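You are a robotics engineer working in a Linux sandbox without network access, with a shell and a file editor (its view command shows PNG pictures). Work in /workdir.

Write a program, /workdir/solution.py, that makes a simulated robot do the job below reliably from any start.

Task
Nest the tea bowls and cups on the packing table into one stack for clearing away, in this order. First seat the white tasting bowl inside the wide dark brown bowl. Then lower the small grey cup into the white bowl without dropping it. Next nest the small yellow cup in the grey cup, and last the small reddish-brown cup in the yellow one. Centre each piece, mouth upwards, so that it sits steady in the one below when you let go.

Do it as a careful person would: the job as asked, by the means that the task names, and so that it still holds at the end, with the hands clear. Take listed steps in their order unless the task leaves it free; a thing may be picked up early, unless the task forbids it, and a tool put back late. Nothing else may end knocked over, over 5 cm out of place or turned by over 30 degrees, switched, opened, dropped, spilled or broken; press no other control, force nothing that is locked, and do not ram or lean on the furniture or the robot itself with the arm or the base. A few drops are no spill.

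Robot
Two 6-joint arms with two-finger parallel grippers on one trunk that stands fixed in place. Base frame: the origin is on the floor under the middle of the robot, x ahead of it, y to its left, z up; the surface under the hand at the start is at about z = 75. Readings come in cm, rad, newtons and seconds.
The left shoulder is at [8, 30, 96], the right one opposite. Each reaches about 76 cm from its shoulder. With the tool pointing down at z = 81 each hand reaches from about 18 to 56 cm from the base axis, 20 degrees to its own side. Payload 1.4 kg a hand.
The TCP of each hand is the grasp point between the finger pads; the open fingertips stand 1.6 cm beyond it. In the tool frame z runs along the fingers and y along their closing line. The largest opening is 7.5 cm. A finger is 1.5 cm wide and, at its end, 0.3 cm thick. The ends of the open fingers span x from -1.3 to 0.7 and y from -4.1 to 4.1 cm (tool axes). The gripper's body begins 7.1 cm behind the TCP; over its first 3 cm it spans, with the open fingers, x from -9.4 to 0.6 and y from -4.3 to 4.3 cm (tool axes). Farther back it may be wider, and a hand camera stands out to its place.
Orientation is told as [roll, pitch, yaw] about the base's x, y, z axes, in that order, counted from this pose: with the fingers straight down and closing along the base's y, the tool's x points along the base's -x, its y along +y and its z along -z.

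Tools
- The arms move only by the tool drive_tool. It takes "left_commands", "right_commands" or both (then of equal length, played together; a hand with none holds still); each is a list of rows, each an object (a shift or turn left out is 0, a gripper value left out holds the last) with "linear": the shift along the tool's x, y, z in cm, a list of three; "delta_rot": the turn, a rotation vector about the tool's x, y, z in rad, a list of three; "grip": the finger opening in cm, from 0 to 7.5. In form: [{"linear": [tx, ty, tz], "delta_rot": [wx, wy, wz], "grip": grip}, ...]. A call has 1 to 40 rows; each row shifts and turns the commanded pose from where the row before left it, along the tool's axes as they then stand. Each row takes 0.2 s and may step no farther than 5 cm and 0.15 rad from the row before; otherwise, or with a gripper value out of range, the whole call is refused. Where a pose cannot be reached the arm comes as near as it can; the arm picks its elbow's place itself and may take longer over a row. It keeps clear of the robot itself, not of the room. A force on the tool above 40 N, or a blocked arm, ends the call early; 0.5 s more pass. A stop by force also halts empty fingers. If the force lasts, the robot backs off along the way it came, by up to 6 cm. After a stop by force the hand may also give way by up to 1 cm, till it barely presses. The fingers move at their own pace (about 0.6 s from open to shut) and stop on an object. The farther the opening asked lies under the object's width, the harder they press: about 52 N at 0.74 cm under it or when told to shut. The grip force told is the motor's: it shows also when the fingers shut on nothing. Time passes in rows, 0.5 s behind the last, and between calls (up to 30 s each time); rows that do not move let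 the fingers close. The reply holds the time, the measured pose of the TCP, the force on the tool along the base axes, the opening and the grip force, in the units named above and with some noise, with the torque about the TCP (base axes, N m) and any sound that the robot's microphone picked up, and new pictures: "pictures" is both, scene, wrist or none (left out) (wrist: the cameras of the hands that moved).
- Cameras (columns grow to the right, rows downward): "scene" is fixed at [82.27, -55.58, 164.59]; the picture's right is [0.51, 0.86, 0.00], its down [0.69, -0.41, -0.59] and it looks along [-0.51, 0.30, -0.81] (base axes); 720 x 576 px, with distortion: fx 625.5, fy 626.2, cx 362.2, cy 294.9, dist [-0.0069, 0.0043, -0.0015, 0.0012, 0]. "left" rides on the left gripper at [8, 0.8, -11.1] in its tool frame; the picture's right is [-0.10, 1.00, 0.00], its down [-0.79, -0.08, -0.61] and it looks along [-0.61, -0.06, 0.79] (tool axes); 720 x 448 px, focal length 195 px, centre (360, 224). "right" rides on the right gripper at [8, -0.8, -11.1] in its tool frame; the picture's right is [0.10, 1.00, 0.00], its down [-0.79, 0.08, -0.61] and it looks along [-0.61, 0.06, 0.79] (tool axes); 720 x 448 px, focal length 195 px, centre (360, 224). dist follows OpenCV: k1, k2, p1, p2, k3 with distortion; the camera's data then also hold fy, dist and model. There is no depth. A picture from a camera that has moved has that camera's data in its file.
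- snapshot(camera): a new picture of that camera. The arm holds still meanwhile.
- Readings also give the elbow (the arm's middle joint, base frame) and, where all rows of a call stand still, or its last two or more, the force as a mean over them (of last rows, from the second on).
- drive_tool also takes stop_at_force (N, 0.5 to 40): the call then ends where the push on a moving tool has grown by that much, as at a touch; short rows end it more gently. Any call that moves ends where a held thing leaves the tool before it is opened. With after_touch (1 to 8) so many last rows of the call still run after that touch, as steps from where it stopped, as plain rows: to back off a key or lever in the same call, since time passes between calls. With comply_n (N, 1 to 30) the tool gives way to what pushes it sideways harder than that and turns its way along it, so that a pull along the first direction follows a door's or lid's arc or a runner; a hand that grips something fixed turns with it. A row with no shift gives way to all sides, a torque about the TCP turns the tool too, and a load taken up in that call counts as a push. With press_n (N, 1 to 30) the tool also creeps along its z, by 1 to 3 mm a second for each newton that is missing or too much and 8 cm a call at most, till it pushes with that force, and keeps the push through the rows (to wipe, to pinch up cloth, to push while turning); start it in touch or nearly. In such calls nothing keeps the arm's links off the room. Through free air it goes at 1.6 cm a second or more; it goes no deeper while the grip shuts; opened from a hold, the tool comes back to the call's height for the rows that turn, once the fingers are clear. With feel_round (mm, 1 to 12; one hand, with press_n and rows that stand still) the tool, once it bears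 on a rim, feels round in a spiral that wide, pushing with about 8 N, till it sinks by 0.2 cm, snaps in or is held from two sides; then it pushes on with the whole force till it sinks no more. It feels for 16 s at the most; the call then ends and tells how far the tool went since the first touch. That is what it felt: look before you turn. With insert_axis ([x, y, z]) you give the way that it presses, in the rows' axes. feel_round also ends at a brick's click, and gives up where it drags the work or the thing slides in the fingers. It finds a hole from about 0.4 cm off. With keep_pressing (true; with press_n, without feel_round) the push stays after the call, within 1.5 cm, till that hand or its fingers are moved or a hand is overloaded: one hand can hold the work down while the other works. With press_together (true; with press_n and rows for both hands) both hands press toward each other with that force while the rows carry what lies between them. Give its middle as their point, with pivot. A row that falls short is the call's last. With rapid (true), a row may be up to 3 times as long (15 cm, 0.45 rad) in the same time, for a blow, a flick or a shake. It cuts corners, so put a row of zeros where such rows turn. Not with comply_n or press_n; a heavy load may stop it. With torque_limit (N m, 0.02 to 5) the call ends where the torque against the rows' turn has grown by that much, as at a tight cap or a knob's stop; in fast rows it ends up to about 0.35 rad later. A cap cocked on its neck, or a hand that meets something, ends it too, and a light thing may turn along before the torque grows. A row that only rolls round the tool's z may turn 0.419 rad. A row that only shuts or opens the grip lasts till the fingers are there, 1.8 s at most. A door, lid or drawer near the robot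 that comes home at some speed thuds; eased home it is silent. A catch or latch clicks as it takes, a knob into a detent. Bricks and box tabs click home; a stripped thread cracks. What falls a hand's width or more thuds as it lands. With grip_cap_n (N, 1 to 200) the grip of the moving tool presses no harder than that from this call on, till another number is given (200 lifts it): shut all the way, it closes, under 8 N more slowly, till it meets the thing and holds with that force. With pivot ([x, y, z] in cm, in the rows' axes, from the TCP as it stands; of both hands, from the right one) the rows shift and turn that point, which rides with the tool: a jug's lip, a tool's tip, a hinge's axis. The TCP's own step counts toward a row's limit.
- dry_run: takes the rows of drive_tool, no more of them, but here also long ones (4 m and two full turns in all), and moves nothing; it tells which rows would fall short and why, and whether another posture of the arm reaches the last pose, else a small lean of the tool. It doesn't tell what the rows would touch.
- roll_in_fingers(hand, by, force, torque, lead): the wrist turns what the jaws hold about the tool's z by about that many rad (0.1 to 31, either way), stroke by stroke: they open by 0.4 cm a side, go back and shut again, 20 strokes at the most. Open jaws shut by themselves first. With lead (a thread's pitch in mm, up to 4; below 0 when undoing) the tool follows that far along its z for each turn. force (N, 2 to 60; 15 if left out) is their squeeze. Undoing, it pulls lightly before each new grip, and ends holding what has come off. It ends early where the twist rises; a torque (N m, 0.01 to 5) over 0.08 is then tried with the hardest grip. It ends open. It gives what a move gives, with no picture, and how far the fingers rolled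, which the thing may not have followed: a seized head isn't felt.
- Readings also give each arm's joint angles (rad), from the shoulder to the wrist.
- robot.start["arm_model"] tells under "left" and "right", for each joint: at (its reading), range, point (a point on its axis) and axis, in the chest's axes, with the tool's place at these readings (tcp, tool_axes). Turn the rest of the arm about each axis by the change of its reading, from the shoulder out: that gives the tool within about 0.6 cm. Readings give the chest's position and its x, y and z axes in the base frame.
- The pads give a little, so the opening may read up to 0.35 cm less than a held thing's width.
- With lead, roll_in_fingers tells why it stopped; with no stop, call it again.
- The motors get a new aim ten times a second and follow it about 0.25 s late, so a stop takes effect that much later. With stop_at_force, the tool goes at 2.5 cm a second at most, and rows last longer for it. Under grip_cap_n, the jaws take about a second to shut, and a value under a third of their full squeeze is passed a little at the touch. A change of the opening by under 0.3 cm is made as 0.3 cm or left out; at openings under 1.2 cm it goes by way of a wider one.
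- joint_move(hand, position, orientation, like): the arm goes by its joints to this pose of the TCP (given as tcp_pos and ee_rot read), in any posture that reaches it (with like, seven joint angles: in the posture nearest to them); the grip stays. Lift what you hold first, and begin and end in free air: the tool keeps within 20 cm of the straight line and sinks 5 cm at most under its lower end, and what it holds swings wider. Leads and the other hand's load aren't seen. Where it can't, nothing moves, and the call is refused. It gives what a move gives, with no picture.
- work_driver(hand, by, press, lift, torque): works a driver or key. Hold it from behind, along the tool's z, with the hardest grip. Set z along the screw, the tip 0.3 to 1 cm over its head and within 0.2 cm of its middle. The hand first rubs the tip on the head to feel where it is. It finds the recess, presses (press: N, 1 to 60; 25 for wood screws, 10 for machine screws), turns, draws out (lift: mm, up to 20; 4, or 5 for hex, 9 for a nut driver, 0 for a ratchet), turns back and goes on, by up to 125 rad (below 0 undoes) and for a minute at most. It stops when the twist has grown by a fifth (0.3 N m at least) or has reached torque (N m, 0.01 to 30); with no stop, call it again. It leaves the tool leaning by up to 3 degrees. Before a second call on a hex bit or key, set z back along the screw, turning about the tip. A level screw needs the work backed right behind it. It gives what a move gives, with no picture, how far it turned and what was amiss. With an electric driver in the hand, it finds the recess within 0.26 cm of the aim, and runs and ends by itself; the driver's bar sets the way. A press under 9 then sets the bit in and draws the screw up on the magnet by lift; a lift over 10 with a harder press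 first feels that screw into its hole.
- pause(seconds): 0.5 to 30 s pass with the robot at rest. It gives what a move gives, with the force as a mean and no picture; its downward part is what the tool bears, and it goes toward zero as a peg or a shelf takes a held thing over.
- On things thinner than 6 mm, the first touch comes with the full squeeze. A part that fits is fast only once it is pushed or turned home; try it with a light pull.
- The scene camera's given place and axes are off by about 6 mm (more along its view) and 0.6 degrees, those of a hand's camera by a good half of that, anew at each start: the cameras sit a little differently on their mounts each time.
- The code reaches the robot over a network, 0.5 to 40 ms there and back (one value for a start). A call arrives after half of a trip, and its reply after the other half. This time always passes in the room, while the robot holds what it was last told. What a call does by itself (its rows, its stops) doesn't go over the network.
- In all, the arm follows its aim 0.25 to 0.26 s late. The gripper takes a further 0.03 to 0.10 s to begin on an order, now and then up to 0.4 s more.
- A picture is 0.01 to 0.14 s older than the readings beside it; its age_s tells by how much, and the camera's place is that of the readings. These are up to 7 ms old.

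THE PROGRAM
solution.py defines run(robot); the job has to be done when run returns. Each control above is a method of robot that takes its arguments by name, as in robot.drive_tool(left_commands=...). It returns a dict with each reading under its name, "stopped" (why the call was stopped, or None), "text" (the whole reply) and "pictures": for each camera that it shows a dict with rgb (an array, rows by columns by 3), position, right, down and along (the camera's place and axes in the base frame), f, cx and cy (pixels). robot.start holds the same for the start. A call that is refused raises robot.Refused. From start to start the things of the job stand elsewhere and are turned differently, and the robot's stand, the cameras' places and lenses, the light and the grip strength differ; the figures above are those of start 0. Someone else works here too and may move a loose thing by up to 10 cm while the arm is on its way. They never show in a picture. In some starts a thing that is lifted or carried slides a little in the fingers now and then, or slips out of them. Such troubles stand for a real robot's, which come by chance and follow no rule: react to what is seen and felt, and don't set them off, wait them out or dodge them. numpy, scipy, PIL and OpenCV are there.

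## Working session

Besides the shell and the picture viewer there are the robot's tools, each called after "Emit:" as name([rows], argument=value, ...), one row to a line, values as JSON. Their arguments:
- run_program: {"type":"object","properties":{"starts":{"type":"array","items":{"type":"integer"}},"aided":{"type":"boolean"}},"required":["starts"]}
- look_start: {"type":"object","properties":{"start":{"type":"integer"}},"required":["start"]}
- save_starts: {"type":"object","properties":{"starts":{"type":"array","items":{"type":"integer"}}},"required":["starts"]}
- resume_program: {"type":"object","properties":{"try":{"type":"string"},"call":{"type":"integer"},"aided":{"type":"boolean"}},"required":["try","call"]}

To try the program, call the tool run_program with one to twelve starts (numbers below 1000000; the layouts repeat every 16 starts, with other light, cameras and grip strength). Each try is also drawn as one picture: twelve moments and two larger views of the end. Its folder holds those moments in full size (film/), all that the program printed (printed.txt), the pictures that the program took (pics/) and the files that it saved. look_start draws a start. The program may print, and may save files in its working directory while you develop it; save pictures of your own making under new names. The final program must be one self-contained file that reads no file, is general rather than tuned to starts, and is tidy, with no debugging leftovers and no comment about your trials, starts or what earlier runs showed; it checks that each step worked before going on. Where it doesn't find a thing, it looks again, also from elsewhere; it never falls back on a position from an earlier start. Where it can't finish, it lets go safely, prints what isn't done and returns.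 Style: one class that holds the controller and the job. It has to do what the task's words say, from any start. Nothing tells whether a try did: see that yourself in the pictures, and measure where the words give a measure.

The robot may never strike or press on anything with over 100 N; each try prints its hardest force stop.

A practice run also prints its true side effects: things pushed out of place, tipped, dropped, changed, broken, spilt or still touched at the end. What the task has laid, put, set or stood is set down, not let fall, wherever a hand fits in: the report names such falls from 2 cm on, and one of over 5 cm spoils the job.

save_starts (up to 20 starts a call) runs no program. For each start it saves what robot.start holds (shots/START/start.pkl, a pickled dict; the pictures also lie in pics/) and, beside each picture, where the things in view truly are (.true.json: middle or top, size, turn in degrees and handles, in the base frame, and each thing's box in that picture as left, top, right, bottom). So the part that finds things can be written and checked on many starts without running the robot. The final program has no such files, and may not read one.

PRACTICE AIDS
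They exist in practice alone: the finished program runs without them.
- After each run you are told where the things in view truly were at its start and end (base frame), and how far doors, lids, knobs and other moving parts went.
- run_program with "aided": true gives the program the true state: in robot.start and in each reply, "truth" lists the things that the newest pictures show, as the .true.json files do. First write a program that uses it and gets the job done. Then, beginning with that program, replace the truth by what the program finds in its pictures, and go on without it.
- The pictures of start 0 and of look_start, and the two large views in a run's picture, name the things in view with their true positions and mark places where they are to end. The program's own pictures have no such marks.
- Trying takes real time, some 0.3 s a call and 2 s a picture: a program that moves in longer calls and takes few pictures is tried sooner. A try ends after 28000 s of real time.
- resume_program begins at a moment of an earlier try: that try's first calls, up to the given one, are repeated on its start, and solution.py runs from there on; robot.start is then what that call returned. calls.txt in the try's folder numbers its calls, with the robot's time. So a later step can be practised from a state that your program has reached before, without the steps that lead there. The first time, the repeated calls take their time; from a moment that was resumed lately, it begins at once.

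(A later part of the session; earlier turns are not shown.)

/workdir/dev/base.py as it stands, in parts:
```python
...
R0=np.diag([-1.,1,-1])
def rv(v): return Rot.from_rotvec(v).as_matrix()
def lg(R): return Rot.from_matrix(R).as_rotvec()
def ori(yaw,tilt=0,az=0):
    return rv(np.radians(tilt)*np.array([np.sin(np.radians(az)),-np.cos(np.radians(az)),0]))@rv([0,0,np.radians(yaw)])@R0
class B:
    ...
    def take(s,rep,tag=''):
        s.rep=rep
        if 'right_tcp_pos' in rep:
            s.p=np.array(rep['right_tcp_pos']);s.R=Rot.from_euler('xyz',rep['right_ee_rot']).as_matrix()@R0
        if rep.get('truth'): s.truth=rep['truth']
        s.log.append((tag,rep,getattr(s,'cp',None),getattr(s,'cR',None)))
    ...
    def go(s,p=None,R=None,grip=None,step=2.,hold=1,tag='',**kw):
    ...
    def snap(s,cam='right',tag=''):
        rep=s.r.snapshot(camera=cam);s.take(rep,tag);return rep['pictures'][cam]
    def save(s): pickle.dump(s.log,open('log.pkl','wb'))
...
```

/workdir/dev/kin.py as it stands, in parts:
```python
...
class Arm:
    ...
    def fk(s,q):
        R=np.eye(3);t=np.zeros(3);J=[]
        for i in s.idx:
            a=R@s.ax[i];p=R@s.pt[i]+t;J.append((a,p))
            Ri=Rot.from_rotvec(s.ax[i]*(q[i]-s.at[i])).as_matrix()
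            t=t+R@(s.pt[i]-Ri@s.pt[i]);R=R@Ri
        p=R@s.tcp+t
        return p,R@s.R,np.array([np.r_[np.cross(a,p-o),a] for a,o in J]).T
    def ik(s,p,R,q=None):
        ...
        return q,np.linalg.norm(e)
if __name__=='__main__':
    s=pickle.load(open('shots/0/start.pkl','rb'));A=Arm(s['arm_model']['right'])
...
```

View /workdir/tmp/a.png

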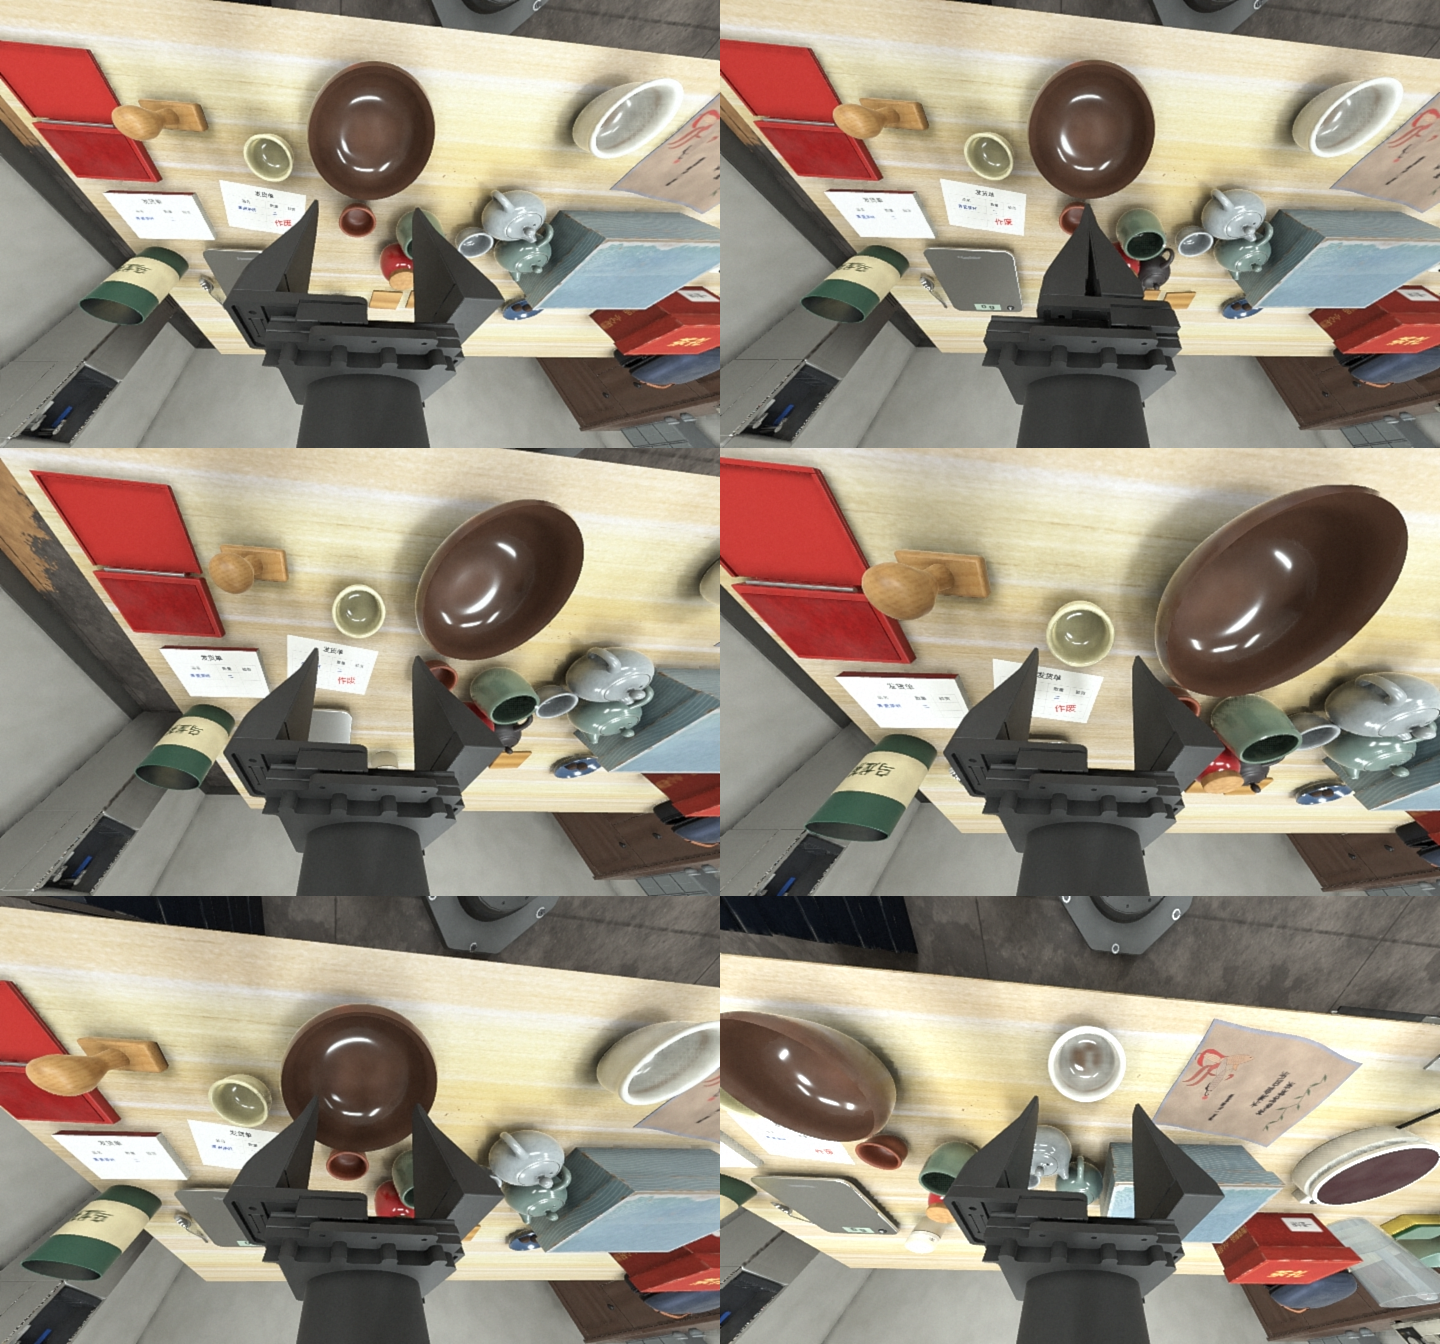

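View /workdir/tmp/b.png

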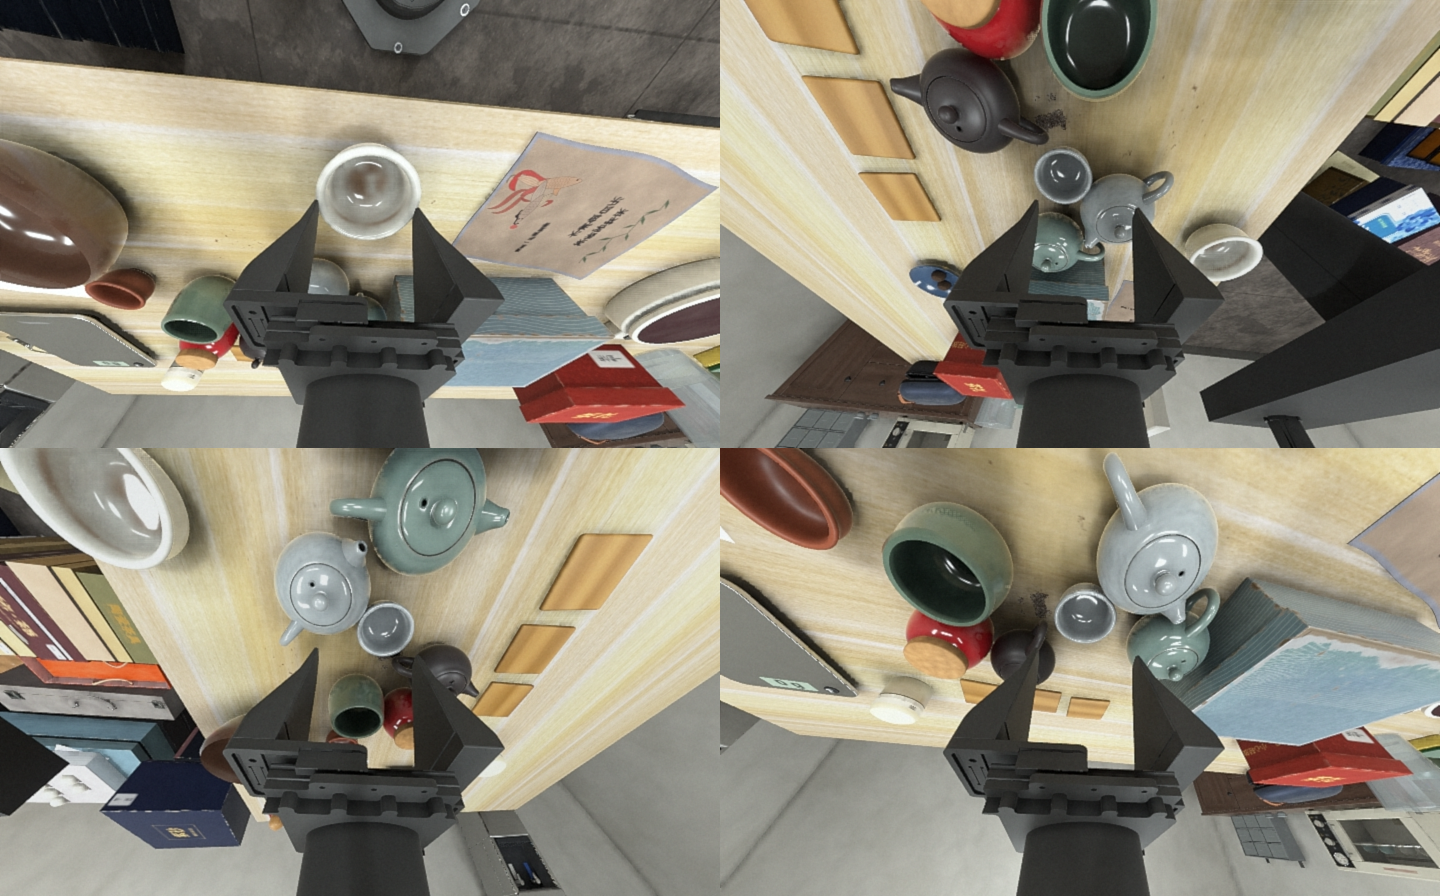

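```bash
cd /workdir; cat > dev/e2.py <<'E'
def run(robot):
    b=B(robot);L=B.__new__(B)
    # left arm helper
    lp=np.array(robot.start['left_tcp_pos']);lR=Rot.from_euler('xyz',robot.start['left_ee_rot']).as_matrix()@R0
    def lgo(p,R):
        nonlocal lp,lR
        p=np.array(p,float);w=lg(lR.T@R);n=int(max(1,np.ceil(np.linalg.norm(p-lp)/2.5),np.ceil(np.linalg.norm(w)/.12)))
        rows=[];Rk=lR
        for k in range(n):
            rows.append({'linear':(Rk.T@(p-lp)/n).tolist(),'delta_rot':(w/n).tolist()});Rk=Rk@rv(w/n)
        rep=robot.drive_tool(left_commands=rows);lp,lR=p,R;b.take(rep,'left');print('L',rep['left_tcp_pos'],rep['left_ee_rot'],[k for k in rep if 'reach' in k],rep['stopped'])
    b.go([36,-12,95],ori(0),tag='show')
    lgo([36,8,92],ori(-90))
    b.snap('left','side');b.snap('scene')
    lgo([36,3,88],ori(-90))
    b.snap('left','side')
    b.go(grip=0,hold=4);b.snap('left','side0');b.snap('right','side0')
    b.go([36,-10,95],ori(45),tag='show');b.snap('left','side0')
    b.go([36,-10,95],ori(90),tag='show');b.snap('left','side0')
    b.go(grip=4,hold=4);b.snap('left','side4')
    b.go([36,-16,95],ori(-90),tag='show');b.snap('left','side4')
    lgo([30,30,100],ori(0))
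    b.go([36,-16,95],ori(0),tag='show',grip=7.5)
    for name,c in (('white',[38.2,-11.9,79.7]),('brown',[42.4,-41.3,83]),('yellow',[45.8,-53.9,78.4]),('red',[55.1,-41.9,78.4])):
        c=np.array(c);az=np.degrees(np.arctan2(c[1]+30,c[0]-6));u=np.array([np.cos(np.radians(az)),np.sin(np.radians(az)),0])
        t=10 if name in('red','yellow') else 0
        b.go([*c[:2],89],ori(az,t,az),tag=name);b.snap(tag=name)
        b.go(c+[0,0,4.5],tag=name);b.snap(tag=name)
        if name!='red':
            b.go(c-4*u+[0,0,4.5],tag=name);b.snap(tag=name)
            b.go(c-2*u+[0,0,6],ori(az,25,az),tag=name);b.snap(tag=name)
        b.go([*b.cp[:2],89],ori(az,t,az),tag=name)
    b.save()
E
cat dev/base.py dev/e2.py > solution.py
```

```text
(no output)
```

Emit:
run_program(starts=[16], aided=true)

```text
start 16: the program ran to its end; ended at 54 s after 51 calls; force stops 0; side effects: none; picture: runs/003_start16/film.png
truly, at the start (base frame, cm): tasting bowl middle [38.2, -11.9, 77.3], turned 15.0 degrees; slop bowl middle [42.4, -41.3, 78.1], turned -4.0 degrees; tea cup middle [58.8, -20.6, 76.7], turned 90.0 degrees; tea cup middle [45.8, -53.9, 76.7], turned -80.0 degrees; tea cup middle [55.1, -41.9, 76.7], turned -103.0 degrees; display turntable plug middle [37.0, 49.0, 85.0], turned 90.0 degrees; display turntable cord middle [40.6, 44.7, 76.6]; turntable plate middle [53.5, 37.0, 79.0], turned to -0.0 degrees (shut 0.0, open 360.0); tea cloth middle [41.9, 11.3, 75.1], its own corners [[48.0, -0.9, 75.1], [51.4, 20.6, 75.1], [36.4, 23.2, 75.1], [33.0, 1.8, 75.2]], 100% lying open; rubber stamp middle [42.0, -65.0, 78.9], turned 90.0 degrees; display turntable middle [54.8, 37.0, 76.7], turned 90.0 degrees; tea jar middle [56.7, -31.3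, 78.3], turned 90.0 degrees; old order slip middle [56.0, -57.5, 75.0], its own corners [[59.6, -64.6, 75.0], [61.4, -51.7, 75.0], [52.4, -50.4, 75.0], [50.6, -63.3, 75.0]], 100% lying open; teapot lid middle [52.5, -17.0, 81.0], turned 122.0 degrees; cork stopper middle [64.1, -33.3, 81.6], turned 90.0 degrees; teapot middle [51.9, -17.7, 77.8], turned 52.0 degrees
truly, at the end (base frame, cm): tasting bowl middle [38.2, -11.9, 77.3], turned 15.0 degrees; slop bowl middle [44.9, -32.2, 78.1], turned -6.0 degrees; tea cup middle [58.8, -20.6, 76.7], turned 90.0 degrees; tea cup middle [45.8, -53.9, 76.7], turned -80.0 degrees; tea cup middle [55.1, -41.9, 76.7], turned -103.0 degrees; tea jar middle [56.7, -31.3, 78.3], turned 90.0 degrees; cork stopper middle [64.1, -33.3, 81.6], turned 90.0 degrees; tea caddy middle [64.1, -33.3, 78.2], turned 90.0 degrees; clay teapot lid middle [66.9, -26.3, 80.7], turned 90.0 degrees; clay teapot middle [65.9, -26.0, 77.7], turned -16.0 degrees; teapot lid middle [52.5, -17.0, 81.0], turned 122.0 degrees; teapot middle [51.9, -17.7, 77.8], turned 52.0 degrees; old order slip middle [56.0, -57.5, 75.0], its own corners [[59.6, -64.6, 75.0], [61.4, -51.7, 75.0], [52.4, -50.4, 75.0], [50.6, -63.3, 75.0]], 100% lying open; teapot lid middle [60.2, -11.0, 81.2], turned 162.0 degrees; rubber stamp middle [42.0, -65.0, 78.9], turned 90.0 degrees; display turntable cord middle [40.6, 44.7, 76.6]
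truly, parts that move: turntable plate turns from 0 (shut) to 360 (open) degrees: -0 at the start, -0 to -0 on the way, -0 at the end; ink pad lid turns from 0 (shut) to 180 (open) degrees: 180 at the start, 180 to 180 on the way, 180 at the end
0.1 
L [29.68, 31.67, 101.11] [0.005, 0.014, -0.009] [] None
show           t=24.9 p=[ 33.   -12.23  95.14] err=[-3.    3.77  0.14] rot=[ 0.4  -0.12 -1.89] F=[ 0.3 -1.3 -0.4] op=7.5 gf=0.0 
white          t=26.6 p=[35.14 -8.13 89.3 ] err=[-3.06  3.77  0.3 ] rot=[ 0.14  0.34 -1.84] F=[-4.2 -3.3 -1. ] op=7.5 gf=0.2 
white          t=27.9 p=[35.51 -7.84 84.77] err=[-2.69  4.06  0.57] rot=[ 0.63 -0.31 -1.78] F=[ 0.7 -0.2  2. ] op=7.5 gf=0.1 
white          t=29.1 p=[ 31.67 -10.04  83.96] err=[-3.04  3.82 -0.24] rot=[-0.1   0.66 -1.15] F=[ 6.6  4.1 -1.3] op=7.5 gf=0.1 
white          t=30.6 p=[33.5  -9.   85.44] err=[-2.96  3.88 -0.26] rot=[-0.01  1.   -1.11] F=[ 0.5 -0.2 -0.4] op=7.5 gf=0.1 
white          t=32.2 p=[33.46 -8.97 89.19] err=[-3.    3.91  0.19] rot=[ 0.16 -0.3  -1.32] F=[-4.6 -3.2 -0.6] op=7.5 gf=0.0 
brown          t=35.9 p=[ 38.89 -37.31  88.86] err=[-3.51  3.99 -0.14] rot=[ 0.11 -0.04 -1.09] F=[-3.8  1.6 -0.6] op=7.5 gf=0.1 
brown          t=36.8 p=[ 39.17 -37.34  87.84] err=[-3.23  3.96  0.34] rot=[-0.1  -0.51 -1.03] F=[-0.2 -0.7  1.4] op=7.5 gf=0.0 
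brown          t=38.0 p=[ 35.16 -36.17  87.22] err=[-3.42  3.94 -0.28] rot=[ 0.21  0.65 -0.97] F=[ 4.2 -1.5  0.6] op=7.5 gf=0.0 
brown          t=39.5 p=[ 37.   -36.73  88.69] err=[-3.49  3.98 -0.31] rot=[ 0.62  0.72 -1.27] F=[ 3.4 -1.  -0.8] op=7.5 gf=0.1 
brown          t=41.0 p=[ 36.86 -36.72  88.99] err=[-3.63  3.99 -0.01] rot=[-0.24  0.02 -1.66] F=[-3.9  1.8 -1. ] op=7.5 gf=0.0 
yellow         t=43.4 p=[ 42.01 -50.    89.04] err=[-3.79  3.9   0.04] rot=[ 0.11 -0.03 -0.97] F=[-4.9  2.9 -1. ] op=7.5 gf=0.0 
yellow         t=44.9 p=[ 42.25 -50.26  83.22] err=[-3.55  3.64  0.32] rot=[-0.13 -0.42 -1.08] F=[-0.9 -1.   2.4] op=7.5 gf=0.0 
yellow         t=46.3 p=[ 38.56 -48.04  82.39] err=[-3.81  3.8  -0.51] rot=[ 0.62  0.8  -0.8 ] F=[ 3.6 -2.  -0.4] op=7.5 gf=0.1 
yellow         t=47.6 p=[ 40.2  -48.97  83.87] err=[-3.89  3.9  -0.53] rot=[ 0.86  0.9  -1.1 ] F=[ 1.5 -0.8 -1.7] op=7.5 gf=0.0 
yellow         t=48.9 p=[ 40.2  -49.05  89.05] err=[-3.89  3.82  0.05] rot=[-0.14 -0.01 -1.35] F=[-6.5  4.5 -1. ] op=7.5 gf=0.1 
red            t=51.2 p=[ 51.51 -38.42  89.2 ] err=[-3.59  3.48  0.2 ] rot=[ 0.25 -0.15 -1.51] F=[-7.4  1.2 -1.3] op=7.5 gf=0.1 
red            t=52.8 p=[ 51.75 -38.45  83.43] err=[-3.35  3.45  0.53] rot=[ 0.17 -0.48 -1.51] F=[ 0.6 -0.3  1.9] op=7.5 gf=0.1 
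red            t=54.3 p=[ 51.47 -38.4   87.89] err=[-3.63  3.5  -1.11] rot=[ 0.51  1.32 -1.53] F=[ 0.3 -1.  -2.7] op=7.5 gf=0.0
```

```bash
cd /workdir; head -14 runs/003_start16/printed.txt | cut -c1-200; python3 -c "
import pickle
L=pickle.load(open('runs/003_start16/log.pkl','rb'))
import cv2,numpy as np
ims=[]
for i,l in enumerate(L):
    for k in l[1]:
        if 'reach' in k or 'clear' in k or 'short' in k: print(i,l[0],k,l[1][k])
    if l[0].startswith('side') and 'left' in l[1]['pictures']: ims.append(l[1]['pictures']['left']['rgb'][...,::-1])
    if l[0]=='show': print([x for x in l[1]['text'].split('\n')[16:]])
ims+=[ims[0]*0]*(8-len(ims))
cv2.imwrite('tmp/a.png',np.vstack([np.hstack(ims[k*2:k*2+2]) for k in range(4)]))
"
```

```text
show           t=4.2 p=[ 36.01 -11.93  95.1 ] err=[0.01 0.07 0.1 ] rot=[ 0.52 -0.11  0.  ] F=[-4.3 -2.3 -0.9] op=7.5 gf=0.1 
L [35.8, 8.11, 92.18] [0.0, -0.002, -1.56] [] None
L [35.8, 4.9, 89.58] [0.0, -0.003, -1.573] ['left hand out of reach, approached as far as the arm can'] None
               t=10.8 p=[ 36.   -11.91  95.11] err=[0.   0.09 0.11] rot=[ 0.29  0.11 -0.  ] F=[-1.7 -2.4 -0.6] op=0.0 gf=38.4 
show           t=11.6 p=[ 36.   -11.9   95.16] err=[ 0.   -1.9   0.16] rot=[  0.17   0.2  -44.77] F=[-4.9 -3.2 -0.9] op=0.0 gf=37.7 
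show           t=12.3 p=[ 36.01 -11.9   95.16] err=[ 0.01 -1.9   0.16] rot=[  0.09   0.27 -89.77] F=[-3.4 -2.4 -1.6] op=0.0 gf=38.8 
               t=14.5 p=[ 36.04 -11.93  95.18] err=[ 0.04 -1.93  0.18] rot=[  0.14   0.31 -90.  ] F=[-0.4 -0.1 -0.1] op=4.0 gf=0.1 
show           t=18.0 p=[ 33.19 -12.04  94.82] err=[-2.81  3.96 -0.18] rot=[ 0.    0.4  -0.99] F=[2.4 1.1 1. ] op=4.0 gf=0.1 
L [29.68, 31.67, 101.11] [0.005, 0.014, -0.009] [] None
show           t=24.9 p=[ 33.   -12.23  95.14] err=[-3.    3.77  0.14] rot=[ 0.4  -0.12 -1.89] F=[ 0.3 -1.3 -0.4] op=7.5 gf=0.0 
white          t=26.6 p=[35.14 -8.13 89.3 ] err=[-3.06  3.77  0.3 ] rot=[ 0.14  0.34 -1.84] F=[-4.2 -3.3 -1. ] op=7.5 gf=0.2 
white          t=27.9 p=[35.51 -7.84 84.77] err=[-2.69  4.06  0.57] rot=[ 0.63 -0.31 -1.78] F=[ 0.7 -0.2  2. ] op=7.5 gf=0.1 
white          t=29.1 p=[ 31.67 -10.04  83.96] err=[-3.04  3.82 -0.24] rot=[-0.1   0.66 -1.15] F=[ 6.6  4.1 -1.3] op=7.5 gf=0.1 
white          t=30.6 p=[33.5  -9.   85.44] err=[-2.96  3.88 -0.26] rot=[-0.01  1.   -1.11] F=[ 0.5 -0.2 -0.4] op=7.5 gf=0.1 
['right_elbow: [17.98, -23.81, 119.8]', "right joints allow a turn about the tool's z of: [1.571, -2.618]", 'chest position: [0.0, -0.03, 95.99]', 'chest axes: [[1.0, 0.0, 0.0], [0.0, 1.0, 0.0], [0.0, 0.0, 1.0]]']
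5 left left hand out of reach, approached as far as the arm can row 3 (row 3: the arm would meet the other arm; short by 2.1 cm and 0.0 rad)
10 show right hand out of reach, approached as far as the arm can row 1 (row 1: the arm would meet the other arm; short by 0.2 cm and 0.105 rad)
['right_elbow: [18.1, -23.61, 119.72]', 'right hand out of reach, approached as far as the arm can: row 1 (row 1: the arm would meet the other arm; short by 0.2 cm and 0.105 rad)', "right joints allow a turn about the tool's z of: [1.222, 0.0]", 'chest position: [0.0, -0.03, 95.99]', 'chest axes: [[1.0, 0.0, 0.0], [0.0, 1.0, 0.0], [0.0, 0.0, 1.0]]']
12 show right hand out of reach, approached as far as the arm can row 1 (row 1: the arm would meet the other arm; short by 0.1 cm and 0.105 rad)
['right_elbow: [18.1, -23.61, 119.72]', 'right hand out of reach, approached as far as the arm can: row 1 (row 1: the arm would meet the other arm; short by 0.1 cm and 0.105 rad)', "right joints allow a turn about the tool's z of: [1.222, 0.0]", 'chest position: [0.0, -0.03, 95.99]', 'chest axes: [[1.0, 0.0, 0.0], [0.0, 1.0, 0.0], [0.0, 0.0, 1.0]]']
16 show right hand out of reach, approached as far as the arm can row 15 (row 15: joint 6 at its end (1 is at the shoulder); short by 0.2 cm and 0.105 rad)
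['right_elbow: [10.89, -27.61, 122.18]', 'right hand out of reach, approached as far as the arm can: row 15 (row 15: joint 6 at its end (1 is at the shoulder); short by 0.2 cm and 0.105 rad)', "right joints allow a turn about the tool's z of: [0.0, -1.396]", 'chest position: [0.0, -0.03, 95.99]', 'chest axes: [[1.0, 0.0, 0.0], [0.0, 1.0, 0.0], [0.0, 0.0, 1.0]]']
['right_elbow: [15.39, -24.8, 120.9]', "right joints allow a turn about the tool's z of: [1.571, -2.618]", 'chest position: [0.0, -0.03, 95.99]', 'chest axes: [[1.0, 0.0, 0.0], [0.0, 1.0, 0.0], [0.0, 0.0, 1.0]]']
```

View /workdir/tmp/a.png

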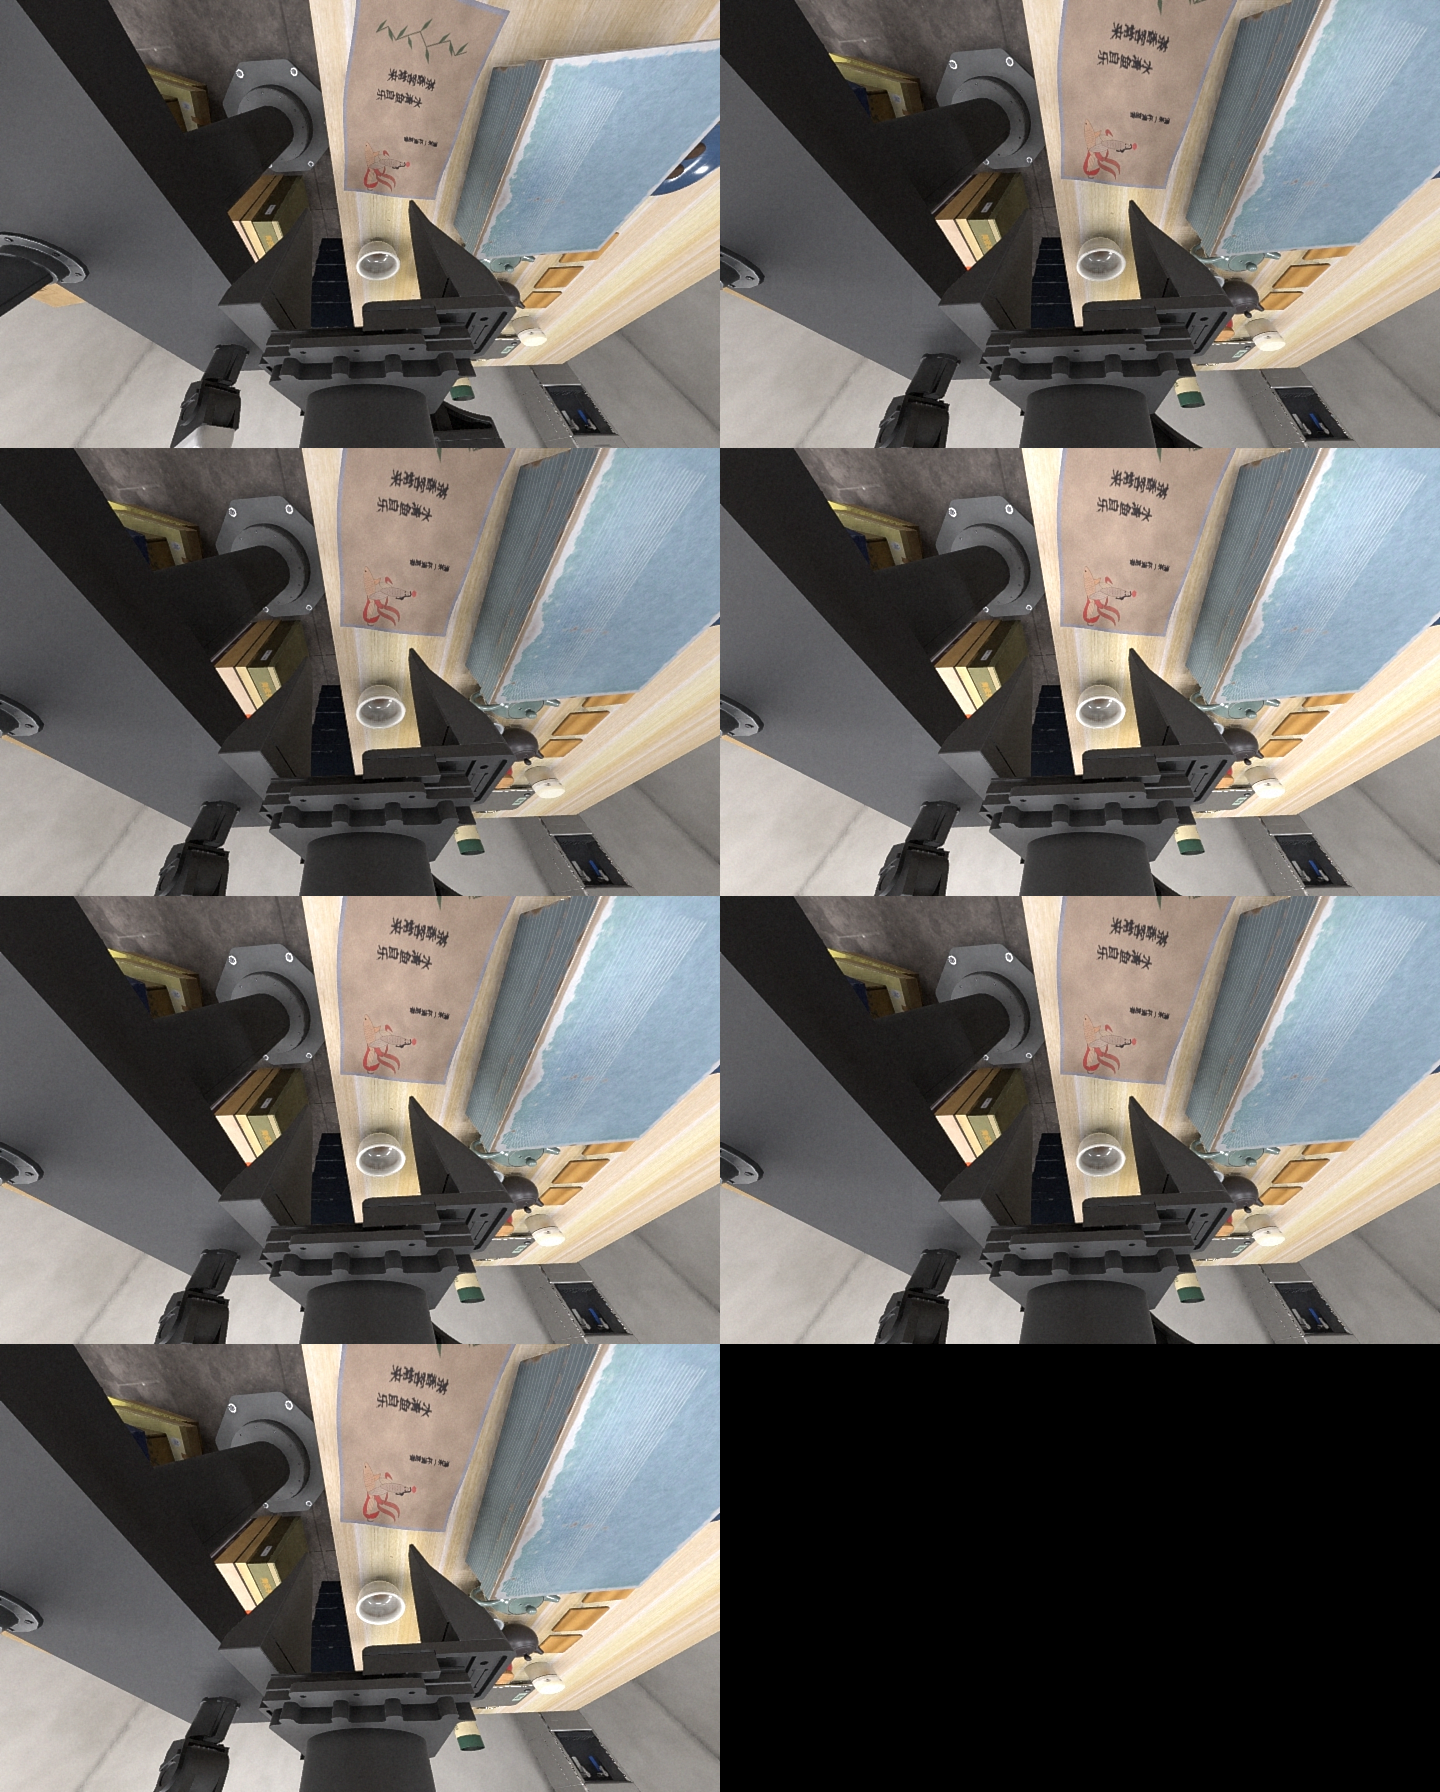

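```bash
cd /workdir; cat > dev/lag.py <<'E'
import sys;sys.path.insert(0,'dev')
from kin import *
np.set_printoptions(precision=1,suppress=True,linewidth=200)
L=pickle.load(open('runs/002_start0/log.pkl','rb'))
A=Arm(L[0][1]['arm_model']['right']);q=None;qp=A.at
for tag,r,cp,cR in L[1:63]:
    if 'right_tcp_pos' not in r: continue
    qm=np.array(r['right_joint angles']);q,e=A.ik(cp,cR,qm)
    p,R,J=A.fk(qm)
    print(f'{tag:10s}','dq',(1000*(q-qp))[A.idx],'lag',(1000*(qm-q))[A.idx],'fkerr mm',10*(p-r['right_tcp_pos']));qp=q
E
python3 dev/lag.py
```

```text
zero       dq [ 0.3 -0.7  0.8 -0.8  0.5 -0.3] lag [ 0.3  0.8 -1.2 -0.2 -0.3  0.2] fkerr mm [0.5 0.1 0. ]
zero       dq [0. 0. 0. 0. 0. 0.] lag [ 0.3  0.8 -1.2 -0.2 -0.3  0.2] fkerr mm [0.5 0.1 0. ]
zero       dq [0. 0. 0. 0. 0. 0.] lag [ 0.3  0.8 -1.2 -0.2 -0.3  0.2] fkerr mm [0.5 0.1 0. ]
big        dq [ 273.4  491.1 -401.1  -86.1  -10.5  268.4] lag [ -1.  -19.3  19.  -10.1   3.2   0.8] fkerr mm [ 0.  -0.5 -0.4]
zero       dq [-0.  0. -0.  0. -0. -0.] lag [  1.  -19.3  19.  -10.1   3.2   0.8] fkerr mm [ 0.2  0.1 -0.6]
zero       dq [-0. -0.  0. -0. -0. -0.] lag [  1.  -19.3  19.  -10.1   3.2   2.8] fkerr mm [ 0.1  0.2 -0.6]
ax0 0.2    dq [  1.2  10.2 -17.4   7.2  -0.    1.2] lag [ -0.2 -15.5  15.4  -6.4   2.2  -0.4] fkerr mm [-0.2  0.2 -0.4]
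ax0 0.2    dq [  1.2  10.4 -17.8   7.4   0.    1.2] lag [ -1.4 -16.9  16.2  -5.8   2.2  -1.6] fkerr mm [-0.2  0.2 -0.5]
ax0 0.2    dq [  1.2  10.5 -18.2   7.7  -0.    1.2] lag [ -2.5 -15.4  15.4  -6.5   2.2  -2.7] fkerr mm [-0.2  0.2 -0.5]
ax0 0.2    dq [  1.1  10.8 -18.7   7.9  -0.    1.1] lag [ -1.7 -16.2  11.   -5.4   2.2  -1.9] fkerr mm [ 0.3 -0.2  0.5]
ax0 0.2    dq [  1.1  11.  -19.2   8.2  -0.    1.1] lag [ -0.8 -13.2   7.2  -2.5   2.2  -3. ] fkerr mm [-0.1  0.6  0.3]
ax0 -0.2   dq [ -1.1 -11.   19.1  -8.1  -0.   -1.1] lag [-1.7 -2.2 -7.9  3.6  2.2 -1.9] fkerr mm [-0.4 -0.1  0.2]
ax0 -0.2   dq [ -1.1 -10.8  18.7  -7.9  -0.   -1.1] lag [-0.5  8.6 -2.6  6.5  2.2 -0.7] fkerr mm [-0.2 -0.1  0.2]
ax0 -0.2   dq [ -1.2 -10.6  18.2  -7.7   0.   -1.2] lag [ 0.6 16.1 -4.8  5.2  2.2  0.4] fkerr mm [-0.   0.4 -0.2]
ax0 -0.2   dq [ -1.2 -10.4  17.8  -7.4   0.   -1.2] lag [-0.2 15.5 -6.6  5.6  2.2  1.6] fkerr mm [-0.5 -0.   0.1]
ax0 -0.2   dq [ -1.2 -10.2  17.4  -7.2   0.   -1.2] lag [ -1.   18.6 -11.    7.9   2.2   2.8] fkerr mm [-0.2 -0.3 -0.2]
ax0 -0.2   dq [ -1.2 -10.   17.   -7.    0.   -1.2] lag [  0.2  23.7 -15.1   7.9   2.2   4. ] fkerr mm [ 0.2  0.  -0.3]
ax0 -0.2   dq [-1.2 -9.8 16.7 -6.8  0.  -1.2] lag [  1.4  21.5 -19.7  10.7   3.2   5.2] fkerr mm [ 0.3 -0.1  0.1]
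ax0 -0.2   dq [-1.2 -9.7 16.4 -6.7  0.  -1.2] lag [  1.6  22.2 -15.1   7.4   3.2   4.4] fkerr mm [ 0.   0.4 -0.5]
ax0 0.6    dq [  3.6  29.6 -50.1  20.5  -0.    3.6] lag [-2.  -5.3 -2.  -1.1  3.2  0.8] fkerr mm [ 0.  -0.1 -0.3]
ax1 0.2    dq [ 4.3 -2.8  4.7 -1.9 -0.   4.3] lag [-3.3 -2.6 -8.7 -1.2  2.2 -3.5] fkerr mm [ 0.5 -0.3  0.2]
ax1 0.2    dq [ 4.3 -2.7  4.6 -1.9 -0.   4.3] lag [ -3.6   0.1 -13.3   2.7   2.2  -3.8] fkerr mm [0.3 0.2 0.2]
ax1 0.2    dq [ 4.3 -2.7  4.5 -1.9 -0.   4.3] lag [ -4.9   2.8 -13.8   4.6   2.2  -5.1] fkerr mm [ 0.2 -0.1  0.1]
ax1 0.2    dq [ 4.3 -2.6  4.4 -1.8 -0.   4.3] lag [-5.2  5.4 -9.3  6.4  2.2 -5.4] fkerr mm [-0.4 -0.  -0. ]
ax1 0.2    dq [ 4.3 -2.5  4.3 -1.8 -0.   4.3] lag [-6.6  7.9 -8.6  4.2  2.2 -4.8] fkerr mm [ 0.1 -0.2 -0.1]
ax1 -0.2   dq [-4.3  2.5 -4.3  1.8  0.  -4.3] lag [-2.2  5.4 -4.3  2.4  2.2 -2.4] fkerr mm [ 0.3  0.  -0.1]
ax1 -0.2   dq [-4.3  2.6 -4.4  1.8  0.  -4.3] lag [ 0.1  2.8  0.2 -0.4  2.2  1.9] fkerr mm [-0. -0.  0.]
ax1 -0.2   dq [-4.3  2.7 -4.5  1.9  0.  -4.3] lag [ 3.4  0.1  2.7 -1.3  2.2  6.2] fkerr mm [0.1 0.5 0.3]
ax1 -0.2   dq [-4.3  2.7 -4.6  1.9  0.  -4.3] lag [ 3.7 -2.6  7.3 -3.2  2.2  7.5] fkerr mm [0.  0.2 0.2]
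ax1 -0.2   dq [-4.3  2.8 -4.7  1.9  0.  -4.3] lag [ 3.  -5.3  7.  -3.1  2.2  5.8] fkerr mm [-0.2  0.   0.3]
ax1 -0.2   dq [-4.3  2.8 -4.8  2.   0.  -4.3] lag [ 5.2 -8.2  6.8 -5.1  2.2  9.1] fkerr mm [-0.1  0.3 -0. ]
ax1 -0.2   dq [-4.3  2.9 -4.9  2.   0.  -4.3] lag [ 4.5 -8.   4.7 -3.2  2.2  7.3] fkerr mm [-0.3  0.2  0. ]
ax1 -0.2   dq [-4.3  2.9 -5.   2.1  0.  -4.3] lag [  4.8 -11.    9.7  -7.3   3.2   8.6] fkerr mm [ 0.1 -0.2 -0. ]
ax1 0.6    dq [12.8 -8.6 14.7 -6.1 -0.  12.8] lag [-2.  -2.3  7.  -8.1  2.2 -2.2] fkerr mm [0.4 0.1 0.1]
ax2 0.2    dq [ 0.   0.3 -8.4  8.1  0.  -0. ] lag [ -2.   -2.6  15.4 -13.3   2.2  -2.2] fkerr mm [0.3 0.2 0.2]
ax2 0.2    dq [-0.   0.4 -8.6  8.2 -0.   0. ] lag [-2.  -3.  11.9 -7.4  2.2 -2.2] fkerr mm [ 0.2  0.4 -0.1]
ax2 0.2    dq [-0.   0.5 -8.7  8.3 -0.   0. ] lag [-2.  -3.4  6.6 -6.7  2.2 -2.2] fkerr mm [-0.   0.2 -0. ]
ax2 0.2    dq [ 0.   0.5 -8.9  8.3  0.  -0. ] lag [ -2.   -4.   13.5 -11.    2.2  -2.2] fkerr mm [ 0.1  0.3 -0.3]
ax2 0.2    dq [-0.   0.6 -9.   8.4 -0.   0. ] lag [-2.  -4.6 12.5 -7.4  2.2 -2.2] fkerr mm [-0.3  0.2 -0.1]
ax2 -0.2   dq [-0.  -0.6  9.  -8.4 -0.   0. ] lag [-2.  -4.   3.5 -3.   2.2 -2.2] fkerr mm [ 0.1  0.1 -0.1]
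ax2 -0.2   dq [-0.  -0.5  8.9 -8.3 -0.   0. ] lag [-2.  -3.4 -0.4 -1.7  2.2 -2.2] fkerr mm [-0.2 -0.  -0. ]
ax2 -0.2   dq [-0.  -0.4  8.7 -8.3 -0.   0. ] lag [-2.  -3.  -4.1  1.5  2.2 -2.2] fkerr mm [ 0.1  0.2 -0.1]
ax2 -0.2   dq [-0.  -0.4  8.5 -8.2 -0.   0. ] lag [-2.  -2.6 -7.6  4.7  2.2 -2.2] fkerr mm [0.3 0.6 0.4]
ax2 -0.2   dq [ 0.  -0.3  8.4 -8.1  0.  -0. ] lag [-2.  -2.4 -2.   0.9  2.2 -2.2] fkerr mm [ 0.1 -0.   0.1]
ax2 -0.2   dq [-0.  -0.2  8.2 -8.1 -0.   0. ] lag [-2.  -2.2 -3.3  2.9  2.2 -2.2] fkerr mm [0.3 0.1 0.3]
ax2 -0.2   dq [ 0.  -0.1  8.1 -8.   0.   0. ] lag [-2.  -2.1 -4.4  2.9  2.2 -2.2] fkerr mm [-0.1  0.3  0.4]
ax2 -0.2   dq [-0.  -0.   8.  -7.9 -0.  -0. ] lag [-4.  -0.1 -5.3  3.9  2.2 -2.2] fkerr mm [ 0.3 -0.1 -0.1]
ax2 0.6    dq [  0.    0.3 -24.3  24.    0.   -0. ] lag [-2.  -2.3  9.  -3.1  2.2 -2.2] fkerr mm [-0.2  0.1  0.1]
grip7.5    dq [-0.  0. -0.  0.  0.  0.] lag [-2.  -2.3  7.  -3.1  2.2 -2.2] fkerr mm [-0.   0.3  0.2]
grip5      dq [-0.  0. -0.  0. -0.  0.] lag [-2.  -2.4 -0.   0.9  3.2 -2.2] fkerr mm [0.1 0.2 0.1]
grip2.5    dq [0. 0. 0. 0. 0. 0.] lag [-2.  -2.4 -0.   0.9  3.2 -2.2] fkerr mm [-0.1  0.1 -0. ]
grip0      dq [0. 0. 0. 0. 0. 0.] lag [-2.  -2.4 -0.   0.9  3.2 -2.2] fkerr mm [-0.2  0.  -0. ]
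           dq [-0.  0. -0.  0. -0.  0.] lag [-1.  -2.4 -0.   0.9  3.2 -2.2] fkerr mm [-0.1  0.3 -0. ]
yellow     dq [-225.9  339.1 -459.8  120.8    0.  -225.9] lag [  5.9 -21.4  26.8 -16.9   5.2   6.7] fkerr mm [ 0.1  0.5 -0.4]
yellow     dq [  -0.    -9.2  256.3 -247.1   -0.     0. ] lag [  5.9   1.8 -16.5   6.2   5.2   6.7] fkerr mm [ 0.   0.4 -0. ]
```

```bash
cd /workdir; python3 -c "
import cv2,numpy as np
def cr(f,x,y,h=60): 
    im=cv2.imread(f);s=2*h/480
    return cv2.warpAffine(im,np.array([[s,0,x-h],[0,s,y-h]]),(480,480),flags=cv2.INTER_CUBIC|cv2.WARP_INVERSE_MAP)
p='runs/002_start0/pics/'
a=[cr(p+'071_right.png',360,185,50),cr(p+'082_right.png',368,190,70),cr(p+'098_right.png',365,165,50),cr(p+'064_right.png',365,245,60),cr(p+'098_right.png',70,50,80),cr(p+'057_right.png',275,245,60)]
cv2.imwrite('tmp/a.png',np.vstack([np.hstack(a[:3]),np.hstack(a[3:])]))
"
```

```text
(no output)
```

View /workdir/tmp/a.png

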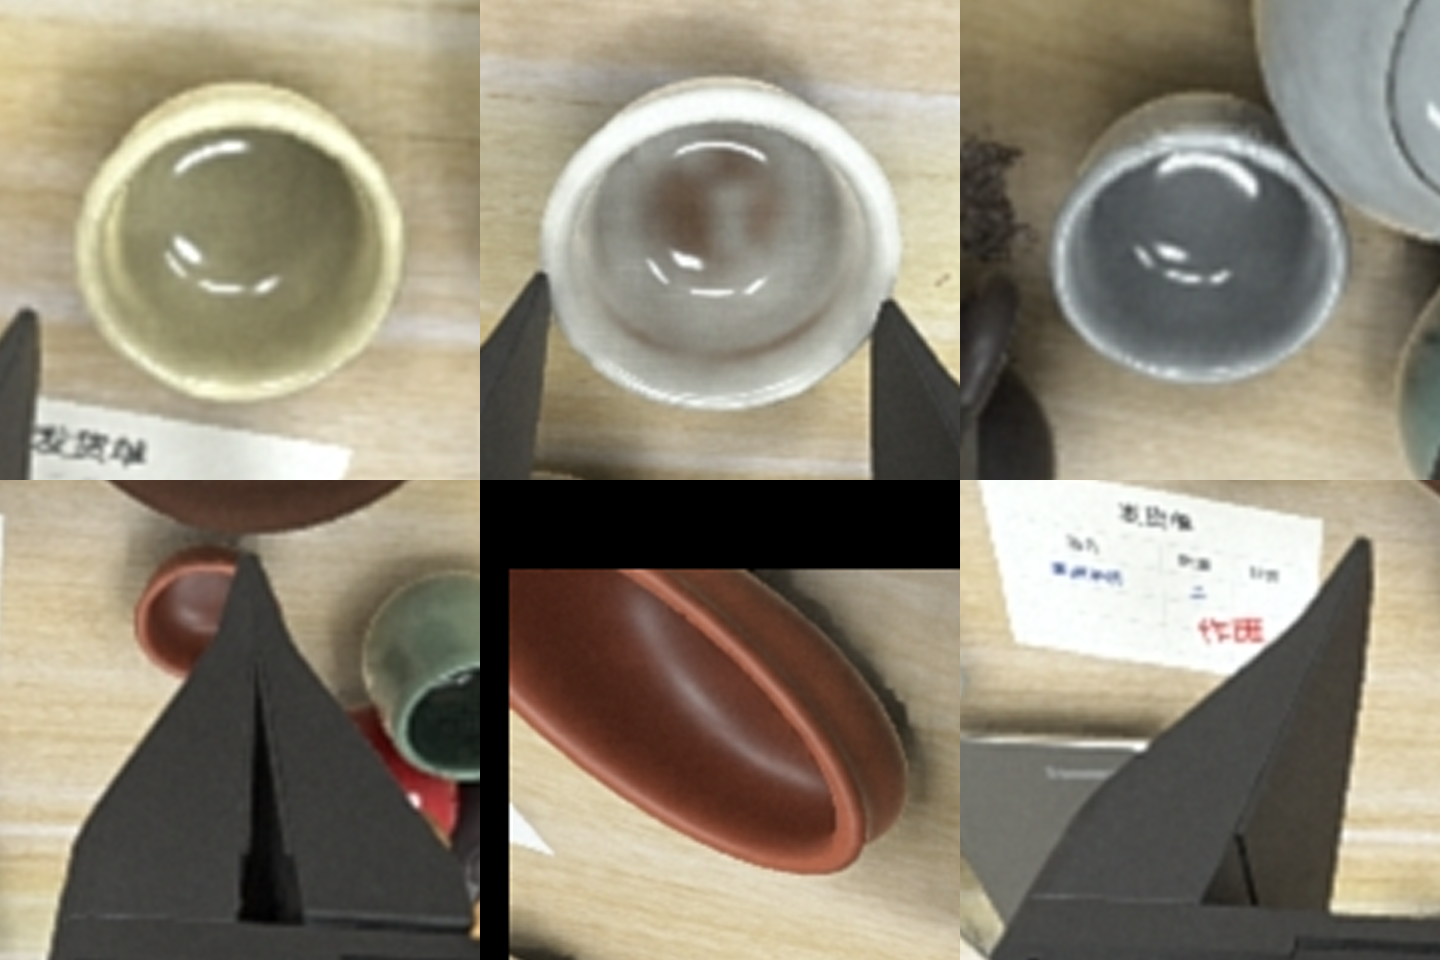

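```bash
cd /workdir; cat > dev/v0.py <<'E'
import sys;sys.path.insert(0,'dev')
from base import *
from scipy.optimize import minimize
def camR(p): return np.array([p['right'],p['down'],p['along']]).T
def proj(p,P): return np.stack([p['f']*P[...,0]/P[...,2]+p['cx'],p['f']*P[...,1]/P[...,2]+p['cy']],-1)
def basis(n):
    a=np.cross(n,[1,0,0]);a/=np.linalg.norm(a);return np.cross(a,n),a
def strip(p,img,c,n,R,s,N=96):
    a,b=basis(n);th=np.arange(N)*2*np.pi/N
    rad=np.outer(np.cos(th),a)+np.outer(np.sin(th),b);C=c+R*rad
    t=np.cross(n,rad);m=np.cross(t,C);m/=np.linalg.norm(m,axis=1)[:,None];m*=np.sign((m*rad).sum(1))[:,None]
    uv=proj(p,C[:,None]+s[None,:,None]*m[:,None]).astype('f4')
    return cv2.remap(img,uv[...,0],uv[...,1],cv2.INTER_CUBIC),uv
if __name__=='__main__':
  L=pickle.load(open('runs/002_start0/log.pkl','rb'));out=[]
  p=[l[1]['pictures']['right'] for l in L if l[0]=='grip0' and 'taken' in l[1]][0]
  r=[l[1] for l in L if l[0]=='grip0'][0];R=Rot.from_euler('xyz',r['right_ee_rot']).as_matrix()@R0
  Rc=R.T@camR(p);pc=R.T@(p['position']-r['right_tcp_pos'])
  ys=np.arange(-3,3,.01);zs=np.arange(2.5,-6,-.01)
  Y,Z=np.meshgrid(ys,zs);P=(np.stack([Y*0+.6,Y,Z],-1)-pc)@Rc;uv=proj(p,P).astype('f4')
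  im=cv2.remap(p['rgb'][...,::-1].copy(),uv[...,0],uv[...,1],cv2.INTER_CUBIC);im=(255*(im/255.)**.6).astype('u1')
  for z in range(-5,3): cv2.line(im,(0,int((2.5-z)*100)),(600,int((2.5-z)*100)),(0,0,255));cv2.putText(im,str(z),(0,int((2.5-z)*100)),0,.6,(0,0,255))
  for y in range(-3,3): cv2.line(im,(int((y+3)*100),0),(int((y+3)*100),900),(0,255,0))
  p=[l[1]['pictures']['right'] for l in L if l[0]=='grip7.5' and 'taken' in l[1]][0];o=[im]
  for yy in (3.75,):
    xs=np.arange(2,-7,-.01);X,Z=np.meshgrid(xs,zs);P=(np.stack([X,X*0+yy,Z],-1)-pc)@Rc;uv=proj(p,P).astype('f4')
    im=cv2.remap(p['rgb'][...,::-1].copy(),uv[...,0],uv[...,1],cv2.INTER_CUBIC);im=(255*(im/255.)**.6).astype('u1')
    for z in range(-5,3): cv2.line(im,(0,int((2.5-z)*100)),(900,int((2.5-z)*100)),(0,0,255))
    for y in range(0,9): cv2.line(im,(y*100,0),(y*100,900),(0,255,0));cv2.putText(im,str(2-y),(y*100,20),0,.6,(0,0,255))
    o.append(im)
  cv2.imwrite('tmp/a.png',np.hstack(o))
E
python3 dev/v0.py
```

```text
(no output)
```

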